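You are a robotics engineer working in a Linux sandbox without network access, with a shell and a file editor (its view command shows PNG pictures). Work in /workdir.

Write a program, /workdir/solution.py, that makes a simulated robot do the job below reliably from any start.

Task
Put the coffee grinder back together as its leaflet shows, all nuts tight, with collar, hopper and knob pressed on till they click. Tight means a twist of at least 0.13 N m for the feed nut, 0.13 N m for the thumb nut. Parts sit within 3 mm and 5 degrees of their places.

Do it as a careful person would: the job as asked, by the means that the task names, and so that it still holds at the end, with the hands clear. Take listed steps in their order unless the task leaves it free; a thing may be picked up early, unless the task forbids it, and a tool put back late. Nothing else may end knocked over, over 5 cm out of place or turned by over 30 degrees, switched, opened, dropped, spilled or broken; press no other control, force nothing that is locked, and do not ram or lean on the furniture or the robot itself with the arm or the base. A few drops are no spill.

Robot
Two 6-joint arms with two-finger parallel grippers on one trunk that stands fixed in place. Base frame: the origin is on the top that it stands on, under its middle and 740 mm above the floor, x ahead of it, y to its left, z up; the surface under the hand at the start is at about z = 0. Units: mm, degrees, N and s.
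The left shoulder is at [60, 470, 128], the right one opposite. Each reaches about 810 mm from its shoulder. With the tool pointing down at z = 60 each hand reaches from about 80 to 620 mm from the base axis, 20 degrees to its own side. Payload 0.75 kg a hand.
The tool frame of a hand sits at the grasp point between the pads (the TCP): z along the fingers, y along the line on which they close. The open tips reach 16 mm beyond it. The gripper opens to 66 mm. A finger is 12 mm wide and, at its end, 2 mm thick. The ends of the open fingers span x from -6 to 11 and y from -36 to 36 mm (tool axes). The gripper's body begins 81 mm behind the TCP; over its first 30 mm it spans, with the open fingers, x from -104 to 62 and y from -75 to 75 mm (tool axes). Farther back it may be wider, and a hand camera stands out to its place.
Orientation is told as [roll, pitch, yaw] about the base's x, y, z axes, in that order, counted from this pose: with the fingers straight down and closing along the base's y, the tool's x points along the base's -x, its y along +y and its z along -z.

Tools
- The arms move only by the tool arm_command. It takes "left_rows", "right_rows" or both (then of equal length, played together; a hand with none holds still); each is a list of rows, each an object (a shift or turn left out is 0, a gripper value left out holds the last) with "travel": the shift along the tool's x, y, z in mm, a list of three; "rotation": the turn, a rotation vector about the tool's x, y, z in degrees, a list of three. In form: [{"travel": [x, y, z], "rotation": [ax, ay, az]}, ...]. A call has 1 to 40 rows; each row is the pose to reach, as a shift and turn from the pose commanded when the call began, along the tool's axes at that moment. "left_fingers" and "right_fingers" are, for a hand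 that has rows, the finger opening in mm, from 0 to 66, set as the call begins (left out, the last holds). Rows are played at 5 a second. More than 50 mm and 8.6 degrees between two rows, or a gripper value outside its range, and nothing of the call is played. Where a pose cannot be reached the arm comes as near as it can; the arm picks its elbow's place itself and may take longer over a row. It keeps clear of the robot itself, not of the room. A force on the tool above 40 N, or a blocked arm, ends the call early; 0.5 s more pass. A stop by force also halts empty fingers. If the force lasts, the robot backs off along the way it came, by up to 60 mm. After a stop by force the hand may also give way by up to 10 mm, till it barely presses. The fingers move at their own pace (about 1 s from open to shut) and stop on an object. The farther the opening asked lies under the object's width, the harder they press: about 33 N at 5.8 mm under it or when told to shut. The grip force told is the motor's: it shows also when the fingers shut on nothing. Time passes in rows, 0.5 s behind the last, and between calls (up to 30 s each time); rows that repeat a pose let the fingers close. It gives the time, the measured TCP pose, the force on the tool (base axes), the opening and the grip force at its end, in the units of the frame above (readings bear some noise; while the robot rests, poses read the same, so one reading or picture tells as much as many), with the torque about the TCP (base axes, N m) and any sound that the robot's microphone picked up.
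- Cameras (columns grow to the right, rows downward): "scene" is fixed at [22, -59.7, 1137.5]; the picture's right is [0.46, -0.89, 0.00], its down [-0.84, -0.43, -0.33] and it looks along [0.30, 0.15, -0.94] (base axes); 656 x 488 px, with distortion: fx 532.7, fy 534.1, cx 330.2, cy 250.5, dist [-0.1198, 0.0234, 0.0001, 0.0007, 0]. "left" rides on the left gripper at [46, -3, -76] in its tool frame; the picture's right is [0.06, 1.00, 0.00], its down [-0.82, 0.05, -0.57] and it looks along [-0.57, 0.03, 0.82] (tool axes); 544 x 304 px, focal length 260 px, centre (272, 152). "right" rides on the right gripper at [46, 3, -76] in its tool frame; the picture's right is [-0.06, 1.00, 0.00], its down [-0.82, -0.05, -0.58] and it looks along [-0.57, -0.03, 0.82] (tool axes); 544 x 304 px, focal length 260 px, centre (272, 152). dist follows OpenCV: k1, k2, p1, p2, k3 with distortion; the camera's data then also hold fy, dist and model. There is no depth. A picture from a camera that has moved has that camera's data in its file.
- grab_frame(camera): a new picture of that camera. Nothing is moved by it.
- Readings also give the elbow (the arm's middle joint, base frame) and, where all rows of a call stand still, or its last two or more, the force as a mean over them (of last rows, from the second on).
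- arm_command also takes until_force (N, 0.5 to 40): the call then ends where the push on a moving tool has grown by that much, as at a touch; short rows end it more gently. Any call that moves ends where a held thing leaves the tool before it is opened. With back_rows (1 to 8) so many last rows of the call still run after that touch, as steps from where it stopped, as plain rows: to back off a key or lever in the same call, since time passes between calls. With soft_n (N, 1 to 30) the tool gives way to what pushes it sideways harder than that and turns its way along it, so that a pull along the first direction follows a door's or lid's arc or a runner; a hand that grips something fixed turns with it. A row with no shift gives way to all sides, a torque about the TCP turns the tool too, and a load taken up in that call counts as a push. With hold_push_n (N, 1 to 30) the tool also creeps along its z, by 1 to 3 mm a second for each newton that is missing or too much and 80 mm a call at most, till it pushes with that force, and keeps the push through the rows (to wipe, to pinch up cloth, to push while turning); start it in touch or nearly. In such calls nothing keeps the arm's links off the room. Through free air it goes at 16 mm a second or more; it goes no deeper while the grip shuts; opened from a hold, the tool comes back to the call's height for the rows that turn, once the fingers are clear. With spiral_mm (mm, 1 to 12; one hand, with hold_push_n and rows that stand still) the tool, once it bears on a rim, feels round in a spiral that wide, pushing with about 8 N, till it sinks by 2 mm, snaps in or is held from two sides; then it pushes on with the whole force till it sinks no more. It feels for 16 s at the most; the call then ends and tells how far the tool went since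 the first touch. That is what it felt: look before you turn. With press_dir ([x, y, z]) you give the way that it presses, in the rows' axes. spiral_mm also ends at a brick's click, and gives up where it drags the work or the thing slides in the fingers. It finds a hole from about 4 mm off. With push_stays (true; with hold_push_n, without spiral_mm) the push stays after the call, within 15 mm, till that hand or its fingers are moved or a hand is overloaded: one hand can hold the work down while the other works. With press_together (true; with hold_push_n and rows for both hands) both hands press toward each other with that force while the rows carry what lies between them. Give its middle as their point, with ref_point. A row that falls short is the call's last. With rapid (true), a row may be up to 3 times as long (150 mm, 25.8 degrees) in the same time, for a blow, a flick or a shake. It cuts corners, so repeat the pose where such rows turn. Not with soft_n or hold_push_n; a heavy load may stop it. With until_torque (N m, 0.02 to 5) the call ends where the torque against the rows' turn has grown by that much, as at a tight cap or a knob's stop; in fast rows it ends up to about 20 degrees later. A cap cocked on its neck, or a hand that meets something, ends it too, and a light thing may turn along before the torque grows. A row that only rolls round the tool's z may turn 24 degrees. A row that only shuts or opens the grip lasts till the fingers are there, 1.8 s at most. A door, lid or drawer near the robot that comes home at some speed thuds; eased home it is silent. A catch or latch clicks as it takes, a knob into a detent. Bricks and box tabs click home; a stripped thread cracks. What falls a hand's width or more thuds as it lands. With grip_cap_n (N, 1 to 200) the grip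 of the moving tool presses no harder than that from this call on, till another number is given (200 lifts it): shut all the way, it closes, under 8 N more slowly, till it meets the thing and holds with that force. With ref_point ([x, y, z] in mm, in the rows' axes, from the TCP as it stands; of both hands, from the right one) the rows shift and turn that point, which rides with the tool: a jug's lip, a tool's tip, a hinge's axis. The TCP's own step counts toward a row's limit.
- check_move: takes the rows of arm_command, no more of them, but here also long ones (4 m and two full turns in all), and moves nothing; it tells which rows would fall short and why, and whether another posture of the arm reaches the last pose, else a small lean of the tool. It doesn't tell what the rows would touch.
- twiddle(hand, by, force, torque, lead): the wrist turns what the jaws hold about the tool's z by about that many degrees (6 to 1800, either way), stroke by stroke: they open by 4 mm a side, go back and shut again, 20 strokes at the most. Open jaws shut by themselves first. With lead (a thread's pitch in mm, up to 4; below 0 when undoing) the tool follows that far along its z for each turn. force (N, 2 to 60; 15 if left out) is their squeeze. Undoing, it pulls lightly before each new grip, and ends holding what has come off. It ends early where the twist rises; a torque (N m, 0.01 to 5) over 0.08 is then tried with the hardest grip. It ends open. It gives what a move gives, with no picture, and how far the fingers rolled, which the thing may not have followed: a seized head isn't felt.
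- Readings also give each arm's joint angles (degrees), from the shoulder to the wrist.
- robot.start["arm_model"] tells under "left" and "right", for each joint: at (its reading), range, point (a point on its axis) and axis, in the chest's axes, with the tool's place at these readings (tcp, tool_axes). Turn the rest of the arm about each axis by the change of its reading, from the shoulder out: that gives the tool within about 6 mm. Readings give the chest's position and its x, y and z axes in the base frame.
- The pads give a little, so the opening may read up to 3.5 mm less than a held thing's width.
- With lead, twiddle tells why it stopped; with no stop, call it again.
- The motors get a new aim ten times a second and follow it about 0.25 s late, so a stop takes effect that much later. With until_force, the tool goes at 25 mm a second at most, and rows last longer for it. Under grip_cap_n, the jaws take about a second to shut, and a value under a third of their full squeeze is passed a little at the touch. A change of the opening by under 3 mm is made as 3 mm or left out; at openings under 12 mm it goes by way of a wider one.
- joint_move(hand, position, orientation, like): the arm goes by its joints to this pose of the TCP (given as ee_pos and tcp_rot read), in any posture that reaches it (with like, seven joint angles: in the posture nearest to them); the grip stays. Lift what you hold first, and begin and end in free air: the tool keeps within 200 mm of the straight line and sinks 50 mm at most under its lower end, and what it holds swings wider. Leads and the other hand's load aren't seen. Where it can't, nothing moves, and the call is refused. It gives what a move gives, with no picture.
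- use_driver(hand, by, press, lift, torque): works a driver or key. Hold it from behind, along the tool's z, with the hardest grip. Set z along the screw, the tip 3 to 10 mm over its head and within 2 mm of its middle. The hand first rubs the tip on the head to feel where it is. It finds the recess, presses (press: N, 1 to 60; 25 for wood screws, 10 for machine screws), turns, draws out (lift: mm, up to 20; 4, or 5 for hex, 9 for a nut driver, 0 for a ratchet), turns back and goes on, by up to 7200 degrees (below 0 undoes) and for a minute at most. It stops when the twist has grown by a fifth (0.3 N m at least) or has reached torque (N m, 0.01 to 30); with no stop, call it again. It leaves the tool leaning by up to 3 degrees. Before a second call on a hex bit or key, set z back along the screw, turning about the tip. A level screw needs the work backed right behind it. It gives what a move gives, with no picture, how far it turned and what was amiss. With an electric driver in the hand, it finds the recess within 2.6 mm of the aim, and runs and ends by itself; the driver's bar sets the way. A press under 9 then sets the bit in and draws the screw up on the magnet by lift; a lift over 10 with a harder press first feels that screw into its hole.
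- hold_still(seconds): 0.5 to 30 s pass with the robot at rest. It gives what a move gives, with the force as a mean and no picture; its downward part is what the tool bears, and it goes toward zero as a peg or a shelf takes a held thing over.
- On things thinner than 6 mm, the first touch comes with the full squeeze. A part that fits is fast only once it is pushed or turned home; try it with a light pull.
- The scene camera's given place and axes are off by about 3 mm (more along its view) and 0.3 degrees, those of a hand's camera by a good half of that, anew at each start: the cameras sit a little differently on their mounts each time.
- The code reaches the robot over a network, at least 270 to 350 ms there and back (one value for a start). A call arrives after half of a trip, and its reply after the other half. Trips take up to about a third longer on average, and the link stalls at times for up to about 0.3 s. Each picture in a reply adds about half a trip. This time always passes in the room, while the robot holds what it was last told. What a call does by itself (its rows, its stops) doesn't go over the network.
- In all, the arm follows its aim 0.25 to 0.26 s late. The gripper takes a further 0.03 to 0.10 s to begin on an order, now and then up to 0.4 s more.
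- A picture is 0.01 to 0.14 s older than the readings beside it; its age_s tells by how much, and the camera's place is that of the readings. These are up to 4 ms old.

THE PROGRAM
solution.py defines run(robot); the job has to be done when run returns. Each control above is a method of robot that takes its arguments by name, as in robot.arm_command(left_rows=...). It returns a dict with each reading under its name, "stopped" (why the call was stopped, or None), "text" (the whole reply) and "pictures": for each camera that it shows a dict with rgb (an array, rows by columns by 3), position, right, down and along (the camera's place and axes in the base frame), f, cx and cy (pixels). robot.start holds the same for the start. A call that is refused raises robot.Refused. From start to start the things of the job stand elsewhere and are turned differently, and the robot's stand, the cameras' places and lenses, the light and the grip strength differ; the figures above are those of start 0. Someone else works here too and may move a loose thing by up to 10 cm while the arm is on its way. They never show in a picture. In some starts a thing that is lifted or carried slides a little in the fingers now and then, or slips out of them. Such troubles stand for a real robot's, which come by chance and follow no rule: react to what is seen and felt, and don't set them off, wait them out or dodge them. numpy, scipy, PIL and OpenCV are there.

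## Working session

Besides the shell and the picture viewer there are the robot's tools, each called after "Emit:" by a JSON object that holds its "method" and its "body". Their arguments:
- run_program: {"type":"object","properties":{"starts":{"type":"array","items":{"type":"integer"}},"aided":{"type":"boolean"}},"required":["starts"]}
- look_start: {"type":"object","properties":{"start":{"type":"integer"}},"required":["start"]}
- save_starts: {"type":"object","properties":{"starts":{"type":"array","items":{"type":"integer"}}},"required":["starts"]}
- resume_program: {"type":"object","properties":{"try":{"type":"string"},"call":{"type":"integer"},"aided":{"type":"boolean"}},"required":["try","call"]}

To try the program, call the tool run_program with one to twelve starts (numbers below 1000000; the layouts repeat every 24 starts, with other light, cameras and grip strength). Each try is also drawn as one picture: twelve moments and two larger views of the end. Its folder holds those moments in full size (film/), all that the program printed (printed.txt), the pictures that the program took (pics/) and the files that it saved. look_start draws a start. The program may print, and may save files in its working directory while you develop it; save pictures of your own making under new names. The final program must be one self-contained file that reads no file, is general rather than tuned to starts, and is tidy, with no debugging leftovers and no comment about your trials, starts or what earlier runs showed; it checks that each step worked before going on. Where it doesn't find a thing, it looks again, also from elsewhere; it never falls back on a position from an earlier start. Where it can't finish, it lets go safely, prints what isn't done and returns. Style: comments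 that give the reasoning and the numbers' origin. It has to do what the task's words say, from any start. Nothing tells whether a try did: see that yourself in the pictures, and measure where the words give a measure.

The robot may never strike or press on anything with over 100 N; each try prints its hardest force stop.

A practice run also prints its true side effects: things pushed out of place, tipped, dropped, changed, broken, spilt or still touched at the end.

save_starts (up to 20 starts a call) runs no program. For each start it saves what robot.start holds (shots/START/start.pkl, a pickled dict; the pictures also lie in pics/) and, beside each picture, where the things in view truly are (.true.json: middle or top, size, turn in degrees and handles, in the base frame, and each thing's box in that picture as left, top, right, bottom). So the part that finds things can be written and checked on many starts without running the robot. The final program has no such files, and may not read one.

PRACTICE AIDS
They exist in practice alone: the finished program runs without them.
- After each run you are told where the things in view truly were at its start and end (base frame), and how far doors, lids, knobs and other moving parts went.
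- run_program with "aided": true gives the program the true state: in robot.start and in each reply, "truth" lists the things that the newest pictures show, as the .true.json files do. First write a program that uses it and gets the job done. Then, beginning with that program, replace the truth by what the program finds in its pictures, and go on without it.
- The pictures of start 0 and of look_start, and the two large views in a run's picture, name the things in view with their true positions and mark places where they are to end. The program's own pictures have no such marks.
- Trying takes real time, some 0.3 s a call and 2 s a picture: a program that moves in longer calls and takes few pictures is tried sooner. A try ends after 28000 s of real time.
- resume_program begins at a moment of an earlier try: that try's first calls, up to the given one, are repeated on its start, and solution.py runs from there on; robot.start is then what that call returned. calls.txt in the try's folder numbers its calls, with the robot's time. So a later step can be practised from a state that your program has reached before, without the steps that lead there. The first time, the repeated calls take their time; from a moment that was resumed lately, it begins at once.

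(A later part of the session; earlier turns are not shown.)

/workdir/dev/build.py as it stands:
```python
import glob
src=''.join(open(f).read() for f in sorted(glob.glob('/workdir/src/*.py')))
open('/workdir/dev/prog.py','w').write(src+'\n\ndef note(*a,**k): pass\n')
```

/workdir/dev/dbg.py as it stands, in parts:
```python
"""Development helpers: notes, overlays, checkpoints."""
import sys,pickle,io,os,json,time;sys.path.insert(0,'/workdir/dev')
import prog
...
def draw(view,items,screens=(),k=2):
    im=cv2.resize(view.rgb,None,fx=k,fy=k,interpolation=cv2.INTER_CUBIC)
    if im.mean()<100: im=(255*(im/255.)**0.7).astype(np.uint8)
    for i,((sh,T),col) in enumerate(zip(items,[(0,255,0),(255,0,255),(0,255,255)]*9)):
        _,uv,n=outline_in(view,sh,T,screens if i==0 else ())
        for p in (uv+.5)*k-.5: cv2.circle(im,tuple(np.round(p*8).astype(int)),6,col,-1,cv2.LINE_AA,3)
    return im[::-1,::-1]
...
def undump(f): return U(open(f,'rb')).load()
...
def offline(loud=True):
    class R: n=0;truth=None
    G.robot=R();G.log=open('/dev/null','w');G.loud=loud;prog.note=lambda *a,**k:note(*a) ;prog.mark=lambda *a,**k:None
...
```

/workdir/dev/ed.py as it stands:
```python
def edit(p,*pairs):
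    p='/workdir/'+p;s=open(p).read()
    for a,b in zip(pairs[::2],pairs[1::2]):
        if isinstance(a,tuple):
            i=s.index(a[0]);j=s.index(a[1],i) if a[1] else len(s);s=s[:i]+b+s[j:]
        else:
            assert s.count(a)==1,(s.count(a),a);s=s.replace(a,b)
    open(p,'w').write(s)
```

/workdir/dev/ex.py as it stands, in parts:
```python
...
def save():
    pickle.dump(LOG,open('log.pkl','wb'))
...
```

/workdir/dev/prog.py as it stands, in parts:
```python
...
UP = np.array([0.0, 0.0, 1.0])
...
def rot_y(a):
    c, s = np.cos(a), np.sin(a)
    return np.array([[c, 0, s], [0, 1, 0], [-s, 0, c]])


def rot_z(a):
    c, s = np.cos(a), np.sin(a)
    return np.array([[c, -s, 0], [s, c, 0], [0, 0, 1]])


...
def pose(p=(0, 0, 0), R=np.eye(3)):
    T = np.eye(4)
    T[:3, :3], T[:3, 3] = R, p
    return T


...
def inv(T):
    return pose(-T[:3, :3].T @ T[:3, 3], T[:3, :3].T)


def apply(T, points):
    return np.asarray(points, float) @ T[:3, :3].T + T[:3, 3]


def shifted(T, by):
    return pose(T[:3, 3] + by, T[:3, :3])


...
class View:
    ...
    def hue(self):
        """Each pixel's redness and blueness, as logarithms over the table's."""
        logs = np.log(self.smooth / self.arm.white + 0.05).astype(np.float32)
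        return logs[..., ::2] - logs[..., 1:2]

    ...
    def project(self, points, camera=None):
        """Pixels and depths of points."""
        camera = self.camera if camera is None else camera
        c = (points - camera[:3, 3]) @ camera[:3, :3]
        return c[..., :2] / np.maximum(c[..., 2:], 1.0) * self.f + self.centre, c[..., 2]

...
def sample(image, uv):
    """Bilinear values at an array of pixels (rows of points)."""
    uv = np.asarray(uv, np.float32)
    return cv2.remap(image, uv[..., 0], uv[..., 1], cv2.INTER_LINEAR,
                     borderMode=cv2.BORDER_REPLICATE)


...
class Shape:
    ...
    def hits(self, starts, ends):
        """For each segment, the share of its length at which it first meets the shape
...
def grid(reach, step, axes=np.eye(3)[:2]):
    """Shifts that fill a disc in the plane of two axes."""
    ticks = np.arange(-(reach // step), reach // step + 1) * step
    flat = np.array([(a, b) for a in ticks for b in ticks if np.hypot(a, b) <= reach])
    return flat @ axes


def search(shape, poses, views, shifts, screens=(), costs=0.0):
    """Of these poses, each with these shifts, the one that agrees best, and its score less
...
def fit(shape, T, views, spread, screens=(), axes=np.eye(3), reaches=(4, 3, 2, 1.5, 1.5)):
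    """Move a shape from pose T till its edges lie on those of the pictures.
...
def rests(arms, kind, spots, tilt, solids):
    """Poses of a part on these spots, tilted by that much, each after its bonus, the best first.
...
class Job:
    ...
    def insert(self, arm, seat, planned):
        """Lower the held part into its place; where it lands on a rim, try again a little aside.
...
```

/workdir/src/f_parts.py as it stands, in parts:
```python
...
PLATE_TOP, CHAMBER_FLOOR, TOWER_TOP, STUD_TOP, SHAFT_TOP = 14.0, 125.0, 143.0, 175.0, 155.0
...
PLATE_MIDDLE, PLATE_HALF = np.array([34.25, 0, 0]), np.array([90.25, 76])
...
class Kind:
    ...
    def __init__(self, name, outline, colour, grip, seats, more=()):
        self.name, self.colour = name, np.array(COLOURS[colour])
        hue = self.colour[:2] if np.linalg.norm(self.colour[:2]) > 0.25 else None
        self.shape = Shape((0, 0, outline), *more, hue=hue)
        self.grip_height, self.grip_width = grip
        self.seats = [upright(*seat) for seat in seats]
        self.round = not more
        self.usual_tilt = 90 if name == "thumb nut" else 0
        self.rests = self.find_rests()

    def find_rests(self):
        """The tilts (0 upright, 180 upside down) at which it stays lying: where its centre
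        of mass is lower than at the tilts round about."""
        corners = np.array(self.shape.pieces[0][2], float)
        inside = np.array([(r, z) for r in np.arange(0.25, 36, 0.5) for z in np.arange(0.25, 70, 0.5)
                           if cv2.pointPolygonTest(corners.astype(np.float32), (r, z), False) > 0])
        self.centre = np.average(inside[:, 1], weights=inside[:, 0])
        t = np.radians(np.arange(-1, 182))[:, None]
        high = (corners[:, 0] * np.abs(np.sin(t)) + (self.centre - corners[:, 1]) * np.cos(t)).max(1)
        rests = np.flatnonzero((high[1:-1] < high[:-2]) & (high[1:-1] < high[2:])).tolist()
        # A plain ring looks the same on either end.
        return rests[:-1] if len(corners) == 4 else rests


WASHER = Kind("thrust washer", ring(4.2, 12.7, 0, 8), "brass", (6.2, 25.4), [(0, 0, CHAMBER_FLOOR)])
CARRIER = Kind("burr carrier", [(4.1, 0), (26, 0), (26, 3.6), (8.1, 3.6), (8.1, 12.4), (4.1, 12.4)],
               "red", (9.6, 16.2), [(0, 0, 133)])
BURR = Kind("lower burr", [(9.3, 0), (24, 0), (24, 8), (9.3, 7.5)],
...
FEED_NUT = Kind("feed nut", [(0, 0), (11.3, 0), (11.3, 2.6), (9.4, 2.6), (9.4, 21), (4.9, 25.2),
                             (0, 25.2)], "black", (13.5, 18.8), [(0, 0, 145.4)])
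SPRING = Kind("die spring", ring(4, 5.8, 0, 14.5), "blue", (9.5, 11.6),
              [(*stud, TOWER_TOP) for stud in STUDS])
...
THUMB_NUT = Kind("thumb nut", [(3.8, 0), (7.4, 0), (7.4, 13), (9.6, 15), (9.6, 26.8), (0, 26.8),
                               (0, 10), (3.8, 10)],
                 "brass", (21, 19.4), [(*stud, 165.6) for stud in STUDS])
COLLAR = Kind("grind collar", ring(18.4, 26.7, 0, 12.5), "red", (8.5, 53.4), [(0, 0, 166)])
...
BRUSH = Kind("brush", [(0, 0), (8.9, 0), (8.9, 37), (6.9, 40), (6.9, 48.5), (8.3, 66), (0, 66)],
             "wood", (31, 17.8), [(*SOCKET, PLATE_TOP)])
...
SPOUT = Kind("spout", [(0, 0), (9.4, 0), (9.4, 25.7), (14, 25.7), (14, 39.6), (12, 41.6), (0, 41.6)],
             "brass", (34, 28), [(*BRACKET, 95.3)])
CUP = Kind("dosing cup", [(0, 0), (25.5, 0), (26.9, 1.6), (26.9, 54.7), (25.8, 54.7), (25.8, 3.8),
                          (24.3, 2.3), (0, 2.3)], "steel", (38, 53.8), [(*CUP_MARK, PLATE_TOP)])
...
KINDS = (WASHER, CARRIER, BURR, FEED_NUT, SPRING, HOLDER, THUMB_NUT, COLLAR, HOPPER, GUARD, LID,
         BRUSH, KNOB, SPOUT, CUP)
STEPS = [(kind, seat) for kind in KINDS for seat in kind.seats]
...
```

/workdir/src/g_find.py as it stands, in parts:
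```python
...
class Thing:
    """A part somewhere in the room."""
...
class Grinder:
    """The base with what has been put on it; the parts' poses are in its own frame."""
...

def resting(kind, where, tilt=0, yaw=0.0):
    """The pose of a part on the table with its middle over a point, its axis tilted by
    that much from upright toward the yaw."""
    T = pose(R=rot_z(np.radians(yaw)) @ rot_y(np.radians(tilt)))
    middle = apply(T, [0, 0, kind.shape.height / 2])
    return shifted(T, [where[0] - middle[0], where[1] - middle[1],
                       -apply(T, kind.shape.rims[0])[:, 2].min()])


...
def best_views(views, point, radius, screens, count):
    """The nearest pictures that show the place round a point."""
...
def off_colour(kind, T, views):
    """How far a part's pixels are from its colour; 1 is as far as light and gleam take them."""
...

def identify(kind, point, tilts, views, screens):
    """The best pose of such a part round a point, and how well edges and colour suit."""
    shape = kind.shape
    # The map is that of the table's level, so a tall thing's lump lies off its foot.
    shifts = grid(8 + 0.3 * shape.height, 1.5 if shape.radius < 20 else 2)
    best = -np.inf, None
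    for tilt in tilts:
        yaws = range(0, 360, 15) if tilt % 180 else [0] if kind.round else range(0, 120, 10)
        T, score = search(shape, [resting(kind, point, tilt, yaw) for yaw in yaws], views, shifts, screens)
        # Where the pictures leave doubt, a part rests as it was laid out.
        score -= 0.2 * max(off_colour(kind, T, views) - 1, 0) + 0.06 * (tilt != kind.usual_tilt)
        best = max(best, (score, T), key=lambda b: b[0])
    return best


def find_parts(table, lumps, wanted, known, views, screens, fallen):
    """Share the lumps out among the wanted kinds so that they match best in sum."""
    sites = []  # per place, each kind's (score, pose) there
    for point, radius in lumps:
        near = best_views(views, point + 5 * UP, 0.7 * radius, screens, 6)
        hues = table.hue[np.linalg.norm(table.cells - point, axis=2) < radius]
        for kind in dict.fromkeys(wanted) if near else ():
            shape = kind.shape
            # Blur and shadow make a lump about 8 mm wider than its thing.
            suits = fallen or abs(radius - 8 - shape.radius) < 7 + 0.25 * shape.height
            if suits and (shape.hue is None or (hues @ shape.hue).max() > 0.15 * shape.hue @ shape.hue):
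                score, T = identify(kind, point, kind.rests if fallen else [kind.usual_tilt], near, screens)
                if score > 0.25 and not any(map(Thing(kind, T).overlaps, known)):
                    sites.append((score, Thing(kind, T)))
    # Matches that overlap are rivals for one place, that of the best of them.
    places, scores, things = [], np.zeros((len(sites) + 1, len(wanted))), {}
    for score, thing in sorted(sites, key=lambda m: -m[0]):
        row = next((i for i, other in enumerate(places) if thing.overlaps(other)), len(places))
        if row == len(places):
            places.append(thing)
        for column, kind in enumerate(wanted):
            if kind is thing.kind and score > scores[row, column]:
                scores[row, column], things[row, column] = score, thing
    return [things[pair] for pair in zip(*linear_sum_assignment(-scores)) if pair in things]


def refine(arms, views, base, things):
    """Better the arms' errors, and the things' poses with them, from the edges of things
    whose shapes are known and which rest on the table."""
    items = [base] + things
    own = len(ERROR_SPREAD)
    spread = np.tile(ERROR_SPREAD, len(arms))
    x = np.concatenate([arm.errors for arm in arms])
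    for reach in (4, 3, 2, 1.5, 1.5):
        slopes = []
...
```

View /workdir/runs/035_start4/n0921_hold.jpg

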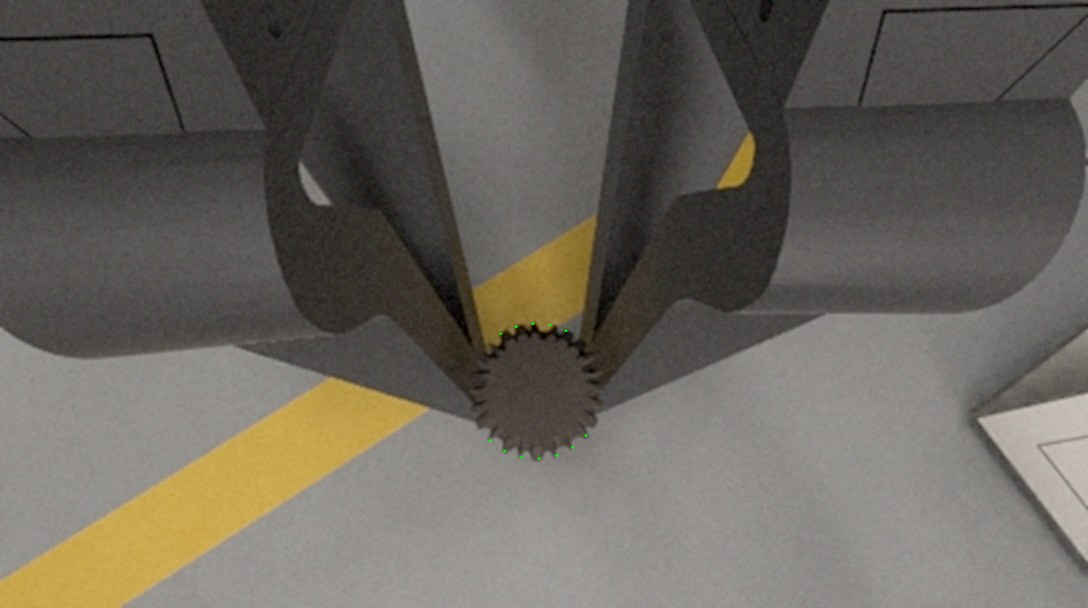

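```bash
cd /workdir; cp -r src /tmp/src_bak1; cat > /tmp/e.py <<'EOF'
import sys; sys.path.insert(0,'/workdir/dev')
from ed import edit
edit('src/g_find.py',
('def identify(kind, point, tilts, views, screens):','    # Matches that overlap are rivals'),
'''def identify(kind, point, views, screens):
    """The best pose of such a part, as it is laid out, round a point, and how well edges and
    colour suit."""
    shape, tilt = kind.shape, 90 if kind is THUMB_NUT else 0
    # The map is that of the table's level, so a tall thing's lump lies off its foot.
    shifts = grid(8 + 0.3 * shape.height, 1.5 if shape.radius < 20 else 2)
    poses = [resting(kind, point, tilt, yaw) for yaw in kind.yaws(tilt)]
    T, score = search(shape, poses, views, shifts, screens)
    return score - 0.2 * max(off_colour(kind, T, views) - 1, 0), T


def find_parts(table, lumps, views, screens):
    """Share the lumps out among the parts so that they match best in sum."""
    sites, wanted = [], [kind for kind, _ in STEPS]
    for point, radius in lumps:
        near = best_views(views, point + 5 * UP, 0.7 * radius, screens, 6)
        hues = table.hue[np.linalg.norm(table.cells - point, axis=2) < radius]
        for kind in KINDS if near else ():
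            shape = kind.shape
            # Blur and shadow make a lump about 8 mm wider than its thing.
            if abs(radius - 8 - shape.radius) < 7 + 0.25 * shape.height and (
                    shape.hue is None or (hues @ shape.hue).max() > 0.15 * shape.hue @ shape.hue):
                score, T = identify(kind, point, near, screens)
                if score > 0.25:
                    sites.append((score, Thing(kind, T)))
''',
'def refine(arms, views, base, things):',
'''def relief(points, grinder, things):
    """How high the known things reach over these points of the table."""
    local = apply(inv(grinder.pose), points)
    high = PLATE_TOP * (np.abs(local - PLATE_MIDDLE)[:, :2] < PLATE_HALF).all(1)
    # Beside the tower, what is over 90 mm overhangs, and things fit under it.
    top = np.where(np.hypot(*local[:, :2].T) < 53, 300, 90)
    for item in (grinder, *things):
        back = inv(item.pose)
        share = item.shape.hits(apply(back, points + np.outer(top, UP)), apply(back, points))
        high = np.maximum(high, top * (1 - np.minimum(share, 1)))
    return high


def landings(kind, ground):
    """How a part may have come to lie near the middle of a 2 mm grid of points on the ground:
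    for each tilt and yaw, its pose and the places of its centre of mass.

    It is let down in thought till it touches. Other tilts than its rests count only where they
    leave it lower than the tilts next to them do: there it leans on something.
    """
    tilts = sorted(kind.rests + [tilt for tilt in range(0, 181, 10)
                                 if np.abs(np.subtract(kind.rests, tilt)).min() > 4])
    points = np.vstack([kind.shape.rims[0], kind.shape.body])
    i, j = len(ground) // 2 + np.mgrid[-8:9, -8:9].reshape(2, -1, 1)
    for yaw in range(0, 360, 15):
        poses = [tilted(tilt, yaw) @ pose(-kind.centre * UP) for tilt in tilts]
        high = []
        for T in poses:
            corners = apply(T, points)
            di, dj = np.round(corners[:, :2].T / 2).astype(int)
            high.append((ground[i + di, j + dj, 2] - corners[:, 2]).max(1))
        for k, tilt in enumerate(tilts):
            if tilt <= kind.rests[-1] and yaw in kind.yaws(tilt):
                stays = (np.isfinite(high[k]) if tilt in kind.rests
                         else high[k] < np.minimum(high[k - 1], high[k + 1]))
                if stays.any():
                    yield tilt, poses[k], np.column_stack([ground[i, j, :2][:, 0], high[k]])[stays]


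def find_fallen(kind, place, views, grinder, things):
    """The best pose of a part that has fallen within 16 mm of a place, and how well it suits."""
    shape = kind.shape
    things = [thing for thing in things if np.linalg.norm((thing.middle - place)[:2]) < 110]
    ground = np.mgrid[-72:73:2, -72:73:2, :1][..., 0].transpose(1, 2, 0) + place * [1, 1, 0]
    ground[..., 2] = relief(ground.reshape(-1, 3), grinder, things).reshape(ground.shape[:2])
    inner = ground[28:-28, 28:-28]
    views = best_views(views, inner[8, 8] + 15 * UP, 20, [grinder.screen], 5)
    if not views or shape.hue is not None and np.median(
            [sample(view.hue, view.project(inner + 5 * UP)[0]) @ shape.hue for view in views],
            axis=0).max() < 0.3 * shape.hue @ shape.hue:
        return 0.0, None
    rough = []
    for tilt, T, centres in landings(kind, ground):
        middle = np.median(centres, 0)
        rough.append((tilt, *search(shape, [shifted(T, middle)], views, centres - middle)))
    screens, found = [item.screen for item in (grinder, *things)], []
    for tilt, T, _ in sorted(rough, key=lambda r: -r[2] - 0.05 * (r[0] in kind.rests))[:6]:
        leans = tilt not in kind.rests
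        T = fit(shape, T, views, (2, 2, 2, 5, 5, 6) if leans else (2, 2, 0.5, 1, 1, 6), screens)[0]
        score = search(shape, [T], views, np.zeros((1, 3)), screens)[1]
        # A leaning part has more freedom to suit by chance.
        found.append((score - 0.08 * max(off_colour(kind, T, views) - 1, 0) - 0.04 * leans, T))
    return max(found, key=lambda f: f[0])


def refine(arms, views, base, things):''',
'''def resting(kind, where, tilt=0, yaw=0.0):
    """The pose of a part on the table with its middle over a point, its axis tilted by
    that much from upright toward the yaw."""
    T = pose(R=rot_z(np.radians(yaw)) @ rot_y(np.radians(tilt)))
''','''def tilted(tilt, yaw):
    """A part's turn with its axis tilted by that much from upright toward the yaw."""
    return pose(R=rot_z(np.radians(yaw)) @ rot_y(np.radians(tilt)))


def resting(kind, where, tilt=0, yaw=0.0):
    """The pose of a part on the table with its middle over a point."""
    T = tilted(tilt, yaw)
''')
edit('src/f_parts.py',
'''        self.usual_tilt = 90 if name == "thumb nut" else 0
''','',
'''        return rests[:-1] if len(corners) == 4 else rests
''','''        return rests[:-1] if len(corners) == 4 else rests

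    def yaws(self, tilt):
        """The turns, 15 degrees apart, in which it looks different at that tilt."""
        return range(0, 360 if tilt % 180 else 1 if self.round else 120, 15)
''')
EOF
python /tmp/e.py; python dev/build.py; cd dev; cat > t_fallen2.py <<'EOF'
from dbg import *
offline()
def load(run):
    job,views,drops,truth=undump(f'/workdir/runs/{run}/fallen.pkl')
    for t in job.loose: t.shape=t.kind.shape
    job.grinder=Grinder(job.grinder.pose)
    return job,views,drops
def tile(t,views,screens):
    col=[]
    for v in best_views(views,t.middle,t.shape.radius,screens,6)[:2]:
        im=draw(v,[t.screen],screens,3)[::-1,::-1];u=np.clip((v.project(t.middle)[0]*3).astype(int),0,[1631,911])
        im=cv2.copyMakeBorder(im,120,120,120,120,0);c=im[u[1]:u[1]+240,u[0]:u[0]+240]
        col.append(cv2.resize(np.ascontiguousarray(c[::-1,::-1]),(150,150),interpolation=cv2.INTER_AREA))
    return np.vstack((col*2)[:2])
if __name__=='__main__':
  tiles=[]
  for run,spots in {'039_start9':[(CUP,227,-210),(BRUSH,419,-53),(FEED_NUT,505,448),(THUMB_NUT,255,-22)],'039_start10':[(CARRIER,334,34),(COLLAR,229,-126),(SPRING,334,143),(FEED_NUT,430,138),(SPOUT,236,387)],'039_start13':[(FEED_NUT,417,306),(BRUSH,208,-69)]}.items():
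    job,views,drops=load(run)
    for kind,x,y in spots:
        t0=time.time()
        things=[t for t in job.loose if t.kind is not kind]
        s,T=find_fallen(kind,np.array([x+5.,y-4,0]),views,job.grinder,things)
        t=Thing(kind,T) if T is not None else None
        print(run,kind.name,round(s,2),t and (t.middle,round(t.tilt),round(off_colour(kind,T,best_views(views,t.middle,20,[job.grinder.screen],5)),1)),round(time.time()-t0,1),'s',flush=True)
        if t: tiles.append(tile(t,views,[job.grinder.screen]))
  Image.fromarray(np.hstack(tiles)).save('/tmp/f.png')
EOF
OMP_NUM_THREADS=1 timeout 550 python t_fallen2.py
```

```text
039_start9 dosing cup 0.53 (array([ 223.9, -207.3,   26.9]), 91, np.float64(0.8)) 1.0 s
039_start9 brush 0.37 (array([414.6, -49.8,  34.2]), 66, np.float64(1.2)) 2.7 s
039_start9 feed nut 0.42 (array([502.7, 450.6,   9.8]), 96, np.float64(0.3)) 0.7 s
039_start9 thumb nut 0.51 (array([250.3, -19.4,   9.7]), 90, np.float64(0.5)) 2.6 s
039_start10 burr carrier 0.65 (array([332.9,  34.5,  20.3]), 180, np.float64(0.8)) 2.6 s
039_start10 grind collar 0.71 (array([ 228.3, -125.8,   66.7]), 0, np.float64(0.7)) 1.8 s
039_start10 die spring 0.56 (array([332.7, 143.7,  19.4]), 90, np.float64(0.9)) 1.1 s
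039_start10 feed nut 0.31 (array([429.7, 138.7,  26.4]), 1, np.float64(0.5)) 1.4 s
039_start10 spout 0.58 (array([235.2, 387.7,  20.6]), 180, np.float64(0.7)) 0.9 s
039_start13 feed nut 0.38 (array([417.6, 305.9,  13.3]), 1, np.float64(0.9)) 0.7 s
039_start13 brush 0.48 (array([208.8, -69.4,   8.6]), 90, np.float64(1.4)) 2.8 s
```

View /tmp/f.png

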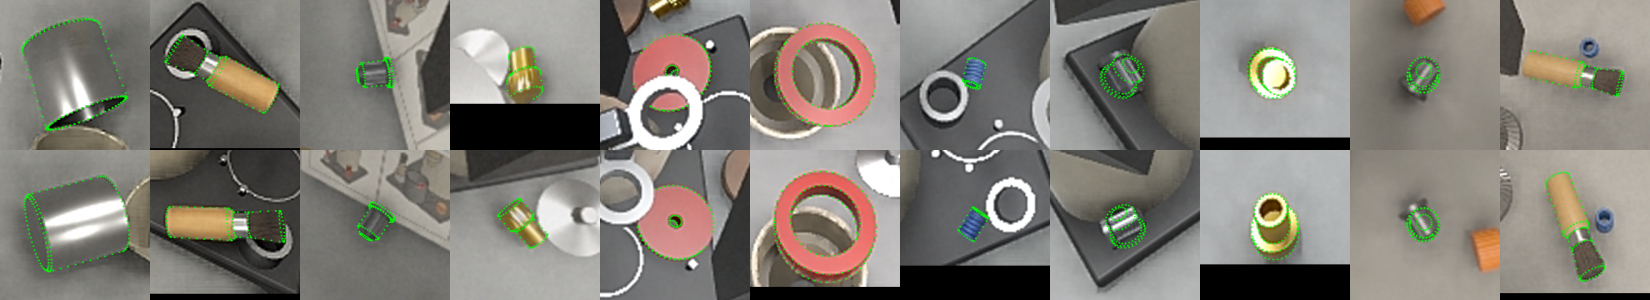

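```bash
cd /workdir; wc -l src/*.py; cat src/a_head.py src/b_camera.py src/c_room.py
```

```text
   149 src/a_head.py
   208 src/b_camera.py
    60 src/c_room.py
   350 src/d_arm.py
   215 src/e_shape.py
   116 src/f_parts.py
   357 src/g_find.py
   172 src/h_plan.py
   637 src/i_job.py
  2264 total
"""Put the coffee grinder back together, step by step as its leaflet shows.

Units are mm, degrees and newtons; joint angles alone are in radians. A pose is
a 4 x 4 matrix in the base frame.
"""
import functools
import itertools

import cv2
import numpy as np
from scipy.optimize import least_squares, linear_sum_assignment
from scipy.spatial.transform import Rotation


class Failed(Exception):
    """A step can't be done; the text says why."""


# ------------------------------------------------------------------ geometry

UP = np.array([0.0, 0.0, 1.0])
TOOL_DOWN = np.diag([-1.0, 1.0, -1.0])  # the tool's axes at roll = pitch = yaw = 0


def unit(v):
    return v / (np.linalg.norm(v, axis=-1, keepdims=True) + 1e-12)


def rot_y(a):
    c, s = np.cos(a), np.sin(a)
    return np.array([[c, 0, s], [0, 1, 0], [-s, 0, c]])


def rot_z(a):
    c, s = np.cos(a), np.sin(a)
    return np.array([[c, -s, 0], [s, c, 0], [0, 0, 1]])


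def turn(vector):
    """The rotation matrix of a rotation vector in degrees."""
    return cv2.Rodrigues(np.radians(np.asarray(vector, float)))[0]


def turn_of(R):
    """The rotation vector of a matrix, in degrees."""
    return Rotation.from_matrix(R).as_rotvec(degrees=True)


def pose(p=(0, 0, 0), R=np.eye(3)):
    T = np.eye(4)
    T[:3, :3], T[:3, 3] = R, p
    return T


def upright(x, y, z=0.0, yaw=0.0):
    return pose((x, y, z), rot_z(np.radians(yaw)))


def inv(T):
    return pose(-T[:3, :3].T @ T[:3, 3], T[:3, :3].T)


def apply(T, points):
    return np.asarray(points, float) @ T[:3, :3].T + T[:3, 3]


def shifted(T, by):
    return pose(T[:3, 3] + by, T[:3, :3])


def heading(v):
    return np.degrees(np.arctan2(v[1], v[0]))


def level(angle):
    """The level unit vector with that heading."""
    return np.array([np.cos(np.radians(angle)), np.sin(np.radians(angle)), 0.0])


def wrap(angle, period=360.0):
    return (angle + period / 2) % period - period / 2


def angle_between(a, b):
    return np.degrees(np.arccos(np.clip(unit(a) @ unit(b), -1, 1)))


def tool_axes(yaw, lean=0.0):
    """Fingers down, closing level; lean > 0 swings the tips ahead, toward the yaw, and
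    the camera, which rides behind them, down."""
    return rot_z(np.radians(yaw)) @ rot_y(np.radians(-lean)) @ TOOL_DOWN


# ---------------------------------------------------------------- kinematics
# Link lengths are those of robot.start["arm_model"] with all joints turned to zero.

SHOULDER = {"left": np.array([60.0, 470.0, 128.0]), "right": np.array([60.0, -470.0, 128.0])}
UPPER_ARM = np.array([59.55, 0.0, 300.0])
FOREARM = 300.0
HAND = 199.7  # wrist to TCP


def joints_of(side, angles):
    """Six angles from the seven told: the third is a dummy, and the left arm is mirrored."""
    q = np.radians(np.array(angles, float)[[0, 1, 3, 4, 5, 6]])
    if side == "left":
        q[[0, 3, 5]] *= -1
    return q


def links(side, q):
    """Elbow, wrist, tool pose and the six joint axes."""
    R1 = rot_z(q[0])
    R2 = R1 @ rot_y(q[1])
    R3 = R2 @ rot_y(q[2])
    R4 = R3 @ rot_z(q[3])
    R6 = R4 @ rot_y(q[4]) @ rot_z(q[5])
    elbow = SHOULDER[side] + R2 @ UPPER_ARM
    wrist = elbow + FOREARM * R3[:, 2]
    axes = np.array([UP, R1[:, 1], R1[:, 1], R3[:, 2], R4[:, 1], R6[:, 2]])
    return elbow, wrist, pose(wrist + HAND * R6[:, 2], R6), axes


def forward(side, q):
    return links(side, q)[2]


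def jacobian(side, q, point):
    """Shift (mm) of a point that rides with the tool, and turn (degrees), per joint."""
    elbow, wrist, _, axes = links(side, q)
    pivots = np.array([SHOULDER[side], SHOULDER[side], elbow, wrist, wrist, wrist])
    return np.vstack([np.cross(axes, point - pivots).T, np.degrees(axes.T)])


def inverse(side, T):
    """The joint angles with the elbow up and the wrist bent down, or None out of reach."""
    w = T[:3, 3] - HAND * T[:3, 2] - SHOULDER[side]
    upper, kink = np.linalg.norm(UPPER_ARM), np.arctan2(UPPER_ARM[0], UPPER_ARM[2])
    c = (w @ w - upper ** 2 - FOREARM ** 2) / (2 * upper * FOREARM)
    if abs(c) > 1:
        return None
    bend = np.arccos(c)
    waist = np.arctan2(w[1], w[0])
    shoulder = (np.arctan2(np.hypot(w[0], w[1]), w[2]) - kink
                - np.arctan2(FOREARM * np.sin(bend), upper + FOREARM * c))
    M = (rot_z(waist) @ rot_y(shoulder + bend + kink)).T @ T[:3, :3]
    return np.array([waist, shoulder, bend + kink, np.arctan2(M[1, 2], M[0, 2]),
                     np.arccos(np.clip(M[2, 2], -1, 1)), np.arctan2(M[2, 1], -M[2, 0])])


# ------------------------------------------------------------------- cameras

# The corners of one finger in the tool frame, y counted from its pad, triangulated from
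# hand pictures at several openings: the tip's two corners, points farther back on the
# two long edges, and the bulge on the camera's side.
TIP_NEAR, TIP_FAR = np.array([8.75, 0.07, 17.1]), np.array([-1.35, -0.13, 16.0])
BACK_NEAR, BACK_FAR = np.array([15.1, 18.5, -18.9]), np.array([-23.6, 6.1, -43.9])
FINGER_HULLS = (
    np.array([TIP_NEAR, TIP_FAR, BACK_FAR, (24, 18, -41), (26, 6, -46), (-26, 20, -46)]),
    np.array([(24, 18, -41), (27.4, 24, -46), (26.4, 6, -46), (30, 23, -57), (28, 6, -60),
              (20, 26, -69), (20, 6, -69), BACK_FAR]))


def finger_points(points, width, side):
    """Points of one finger (side is -1 or 1) in the tool frame at an opening."""
    return (points + [0, width / 2, 0]) * [1, side, 1]


class View:
    """A hand camera's picture. Its poses follow the arm's calibration as that improves."""

    def __init__(self, arm, picture):
        self.arm = arm
        self.rgb = np.asarray(picture["rgb"])
        self.f = picture["f"]
        # Array indices count pixel middles, the told centre counts pixel corners.
        self.centre = np.array([picture["cx"], picture["cy"]]) - 0.5
        self.q, self.width = arm.q.copy(), arm.width
        # The arm may have crept a little since its last reading.
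        self.creep = inv(forward(arm.side, self.q)) @ camera_pose(picture) @ inv(arm.told_mount)
        self.update()
        self.free = self.finger_mask()

    def update(self):
        self.tool = self.arm.pose_at(self.q) @ self.creep
        self.camera = self.tool @ self.arm.mount
        self.eye = self.camera[:3, 3]

    def smooth(self):
        return cv2.GaussianBlur(self.rgb.astype(np.float32), (0, 0), 0.6)

    def hue(self):
        """Each pixel's redness and blueness, as logarithms over the table's."""
        logs = np.log(self.smooth / self.arm.white + 0.05).astype(np.float32)
        return logs[..., ::2] - logs[..., 1:2]

    def grain(self):
        """Each pixel's edge direction, with its angle doubled, as long as the edge is clear."""
        gx, gy = (cv2.Sobel(self.smooth, -1, *d, scale=1 / 8) for d in ((1, 0), (0, 1)))
        xx, yy, xy = (cv2.GaussianBlur((a * b).sum(2), (0, 0), 0.7)
                      for a, b in ((gx, gx), (gy, gy), (gx, gy)))
        floor = (3 + 0.025 * self.smooth.mean(2)) ** 2
        return np.dstack([xx - yy, 2 * xy]) * (self.free / (xx + yy + floor))[..., None]

    def project(self, points, camera=None):
        """Pixels and depths of points."""
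        camera = self.camera if camera is None else camera
        c = (points - camera[:3, 3]) @ camera[:3, :3]
        return c[..., :2] / np.maximum(c[..., 2:], 1.0) * self.f + self.centre, c[..., 2]

    def rays(self, pixels):
        """Directions in the camera's own axes."""
        n = (np.asarray(pixels, float) - self.centre) / self.f
        return unit(np.concatenate([n, np.ones_like(n[..., :1])], -1))

    def finger_mask(self):
        """1 where no finger is in the way, with 3 px to spare."""
        mask = np.ones(self.rgb.shape[:2], np.uint8)
        for side, hull in itertools.product((-1, 1), FINGER_HULLS):
            uv, _ = self.project(finger_points(hull, self.width, side), self.arm.mount)
            cv2.fillConvexPoly(mask, cv2.convexHull(np.round(uv).astype(np.int32)), 0)
        return cv2.erode(mask, np.ones((7, 7), np.uint8))

    def sees(self, uv, border=2):
        """Which pixels lie in the picture and clear of the fingers."""
        rows, cols = self.free.shape
        u, v = np.round(np.clip(uv, -1, cols)).astype(int).T
        inside = (u >= border) & (u < cols - border) & (v >= border) & (v < rows - border)
        return inside & (self.free[np.clip(v, 0, rows - 1), np.clip(u, 0, cols - 1)] > 0)


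def camera_pose(picture):
    u, _, vt = np.linalg.svd(np.array([picture[k] for k in ("right", "down", "along")], float).T)
    return pose(picture["position"], u @ vt)


def sample(image, uv):
    """Bilinear values at an array of pixels (rows of points)."""
    uv = np.asarray(uv, np.float32)
    return cv2.remap(image, uv[..., 0], uv[..., 1], cv2.INTER_LINEAR,
                     borderMode=cv2.BORDER_REPLICATE)


# --------------------------------------------------------------- calibration
# The fingertips truly lie up to 6 degrees from where they are read. The error is steady,
# so it can be found from what the pictures share. An arm's errors, each with the spread
# that is to be expected: six joint offsets (degrees); the camera's shift from where the
# fingers put it (mm) and its turn; the shift and the tilt of the arm's own stand.
ERROR_SPREAD = np.array([1.0] * 3 + [3.0] * 3 + [0.4] * 3 + [0.2] * 3 + [2.0] * 3 + [0.4] * 2)


def seat_camera(arm, views):
    """Find where the camera sits on its gripper from the fingers' outline.

    The fingers are alike in every picture and the background is not, so the mean
    picture shows their edges alone.
    """
    grey = cv2.GaussianBlur(np.mean([v.rgb.mean(2) for v in views], 0).astype(np.float32),
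                            (0, 0), 0.7)
    view = views[0]
    edges = ((TIP_NEAR, BACK_NEAR, np.linspace(0.08, 0.8, 14)),
             (TIP_NEAR, TIP_FAR, np.linspace(0.2, 0.8, 5)),
             (TIP_FAR, BACK_FAR, np.linspace(0.05, 0.85, 16)))
    points = np.vstack([finger_points(a + np.outer(t, b - a), view.width, side)
                        for side in (-1, 1) for a, b, t in edges])
    along = np.vstack([np.tile((b - a) * [1, side, 1], (len(t), 1))
                       for side in (-1, 1) for a, b, t in edges])

    def pixels(shift, nudge=0.0):
        return view.project(points + nudge * along, shifted(arm.told_mount, shift))[0]

    shift = np.zeros(3)
    for reach in (20, 10, 5, 3):
        uv = pixels(shift)
        normal = unit((pixels(shift, 0.01) - uv)[:, ::-1] * [-1, 1])
        steps = np.arange(-reach, reach + 0.01, 0.25)
        slope = np.abs(np.gradient(sample(grey, uv[:, None] + normal[:, None] * steps[:, None]),
                                   axis=1))
        found = uv + normal * steps[slope.argmax(1), None]
        shift = least_squares(lambda s: ((pixels(s) - found) * normal).sum(1), shift,
                              loss="cauchy", f_scale=reach / 8).x
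    arm.camera_seat = shifted(arm.told_mount, shift)
    arm.set_errors(arm.errors)
    for view in views:
        view.free = view.finger_mask()


def set_all_errors(arms, views, errors):
    for arm, own in zip(arms, errors.reshape(len(arms), -1)):
        arm.set_errors(own.copy())
    for view in views:
        view.update()


def matched_rays(views):
    """For features found in two pictures: the pictures' numbers and the two rays."""
    sift = cv2.SIFT_create(500, contrastThreshold=0.015)
    found = []
    for view in views:
        keys, codes = sift.detectAndCompute(cv2.cvtColor(view.rgb, cv2.COLOR_RGB2GRAY),
                                            cv2.erode(view.free, np.ones((9, 9), np.uint8)))
        if len(keys) < 2:
            found.append(None)
            continue
        # SIFT's doubled picture puts its points a quarter pixel too far.
        found.append((view.rays(np.array([k.pt for k in keys]) - 0.25), unit(np.sqrt(codes))))
    first, second, rays_a, rays_b = [], [], [], []
    for i, j in itertools.combinations([k for k, f in enumerate(found) if f], 2):
        gap = np.sqrt(np.maximum(2 - 2 * found[i][1] @ found[j][1].T, 0))
        best, two = gap.argmin(1), np.partition(gap, 1, axis=1)
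        # Lowe's ratio test, both ways; 40 a pair keep the busy leaflets from ruling.
        good = np.flatnonzero((two[:, 0] < 0.8 * two[:, 1])
                              & (gap.argmin(0)[best] == np.arange(len(best))))
        good = good[np.argsort(two[good, 0] / two[good, 1])[:40]]
        first += [i] * len(good)
        second += [j] * len(good)
        rays_a += list(found[i][0][good])
        rays_b += list(found[j][0][best[good]])
    return np.array(first), np.array(second), np.array(rays_a), np.array(rays_b)


def calibrate(arms, views):
    """Set the arms' errors so that the rays of matched features meet.

    Returns the points where they meet.
    """
    first, second, rays_a, rays_b = matched_rays(views)
    spread = np.tile(ERROR_SPREAD, len(arms))

    def meet(x):
        set_all_errors(arms, views, x)
        cameras = np.array([view.camera for view in views])
        a = np.einsum("nij,nj->ni", cameras[first, :3, :3], rays_a)
        b = np.einsum("nij,nj->ni", cameras[second, :3, :3], rays_b)
        baseline = cameras[second, :3, 3] - cameras[first, :3, 3]
        # Each ray's angle to the plane through the baseline and the other ray, in pixels.
        across_a, across_b = np.cross(baseline, a), np.cross(baseline, b)
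        miss = (across_a * b).sum(1) / np.sqrt((across_a ** 2 + across_b ** 2).sum(1) + 1)
        normal = np.cross(a, b)
        depth = (across_b * normal).sum(1) / ((normal ** 2).sum(1) + 1e-9)
        return miss * views[0].f, cameras[first, :3, 3] + a * depth[:, None], depth

    x = np.zeros(len(spread))
    # The tolerance narrows from what 6 degrees make to the features' own scatter.
    for tolerance in (20, 12, 8, 5, 3, 2, 1.4, 1, 0.7, 0.5, 0.5, 0.5):
        miss, points, depth = meet(x)
        weight = (depth > 60) * (points[:, 2] > -30 - 5 * tolerance) / (
            1 + (miss / tolerance) ** 2) ** 2 / tolerance ** 2
        J = np.array([(meet(x + 1e-3 * e)[0] - miss) / 1e-3 for e in np.eye(len(x))]).T
        x -= np.linalg.solve(J.T @ (J * weight[:, None]) + np.diag(spread ** -2),
                             J.T @ (weight * miss) + x / spread ** 2)
    miss, points, depth = meet(x)
    good = (np.abs(miss) < 1) & (depth > 60)
    return points[good]

# ----------------------------------------------------------------- obstacles
# The robot is a cloud of balls (rows of x, y, z, radius); the room is upright cylinders
# (rows of x, y, radius, bottom, top) and boxes (pose of the middle, half sizes).


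def ball_grid(xs, ys, zs, radius):
    return np.array([(x, y, z, radius) for x in xs for y in ys for z in zs], float)


# A finger's cross-sections along the tool's z: (z, x from, x to, y from, y to, ball).
FINGER_SECTIONS = ((15.5, -1.4, 8.8, 0, 2, 1), (11, -3, 9.6, 0.4, 4, 1.5),
                   (5, -5, 10.7, 1, 7, 2), (-2, -8, 12, 1.8, 10.5, 3),
                   (-10, -11, 13.5, 2.6, 14.5, 4), (-19, -14.5, 15.5, 3.5, 19, 5),
                   (-30, -18.5, 20, 4.7, 21, 6), (-43, -24, 27, 6, 24, 8),
                   (-57, -26, 30, 6, 26, 9), (-72, -26, 24, 6, 28, 10))
FINGER_BALLS = np.vstack([ball_grid(np.linspace(x0 + r, x1 - r, 4), (y0 + r, y1 - r), [z], r)
                          for z, x0, x1, y0, y1, r in FINGER_SECTIONS])
# The body, after the robot's data: rail, camera, the block across from it, motor.
BODY_BALLS = np.vstack([ball_grid([-10, 10], np.linspace(-58, 58, 6), [-97], 18),
                        ball_grid([44], [-6, 6], [-92], 19),
                        ball_grid([-86, -64, -42], [-10, 10], [-100, -116], 20),
                        ball_grid([0], [0], [-125, -160, -195], 38)])


def hand_balls(width):
    fingers = [(FINGER_BALLS + [0, width / 2, 0, 0]) * [1, side, 1, 1] for side in (-1, 1)]
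    return np.vstack(fingers + [BODY_BALLS])


def moved(T, balls):
    return np.column_stack([apply(T, balls[:, :3]), balls[:, 3]])


# The scene camera's pole with its foot, and the two arms' feet.
STAND = [(0, 0, 55, 0, 120), (0, 0, 30, 0, 1200)] + [
    (*p[:2], radius, 0, top) for p in SHOULDER.values() for radius, top in ((108, 80), (65, 170))]


class Solids:
    def __init__(self, cylinders=(), boxes=()):
        self.cylinders = np.array(cylinders, float).reshape(-1, 5)
        self.boxes = list(boxes)

    def __add__(self, other):
        return Solids(np.vstack([self.cylinders, other.cylinders]), self.boxes + other.boxes)

    def gaps(self, balls):
        """Each ball's distance to the nearest solid, below zero where they overlap."""
        gap = np.full(len(balls), 500.0)
        if len(self.cylinders):
            x, y, radius, bottom, top = self.cylinders.T
            out = np.hypot(balls[:, :1] - x, balls[:, 1:2] - y) - radius
            up = np.maximum(bottom - balls[:, 2:3], balls[:, 2:3] - top)
            gap = np.where((out > 0) & (up > 0), np.hypot(out, up), np.maximum(out, up)).min(1)
        for T, half in self.boxes:
            d = np.abs((balls[:, :3] - T[:3, 3]) @ T[:3, :3]) - half
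            gap = np.minimum(gap, np.linalg.norm(np.maximum(d, 0), axis=1)
                             + np.minimum(d.max(1), 0))
        return gap - balls[:, 3]
```

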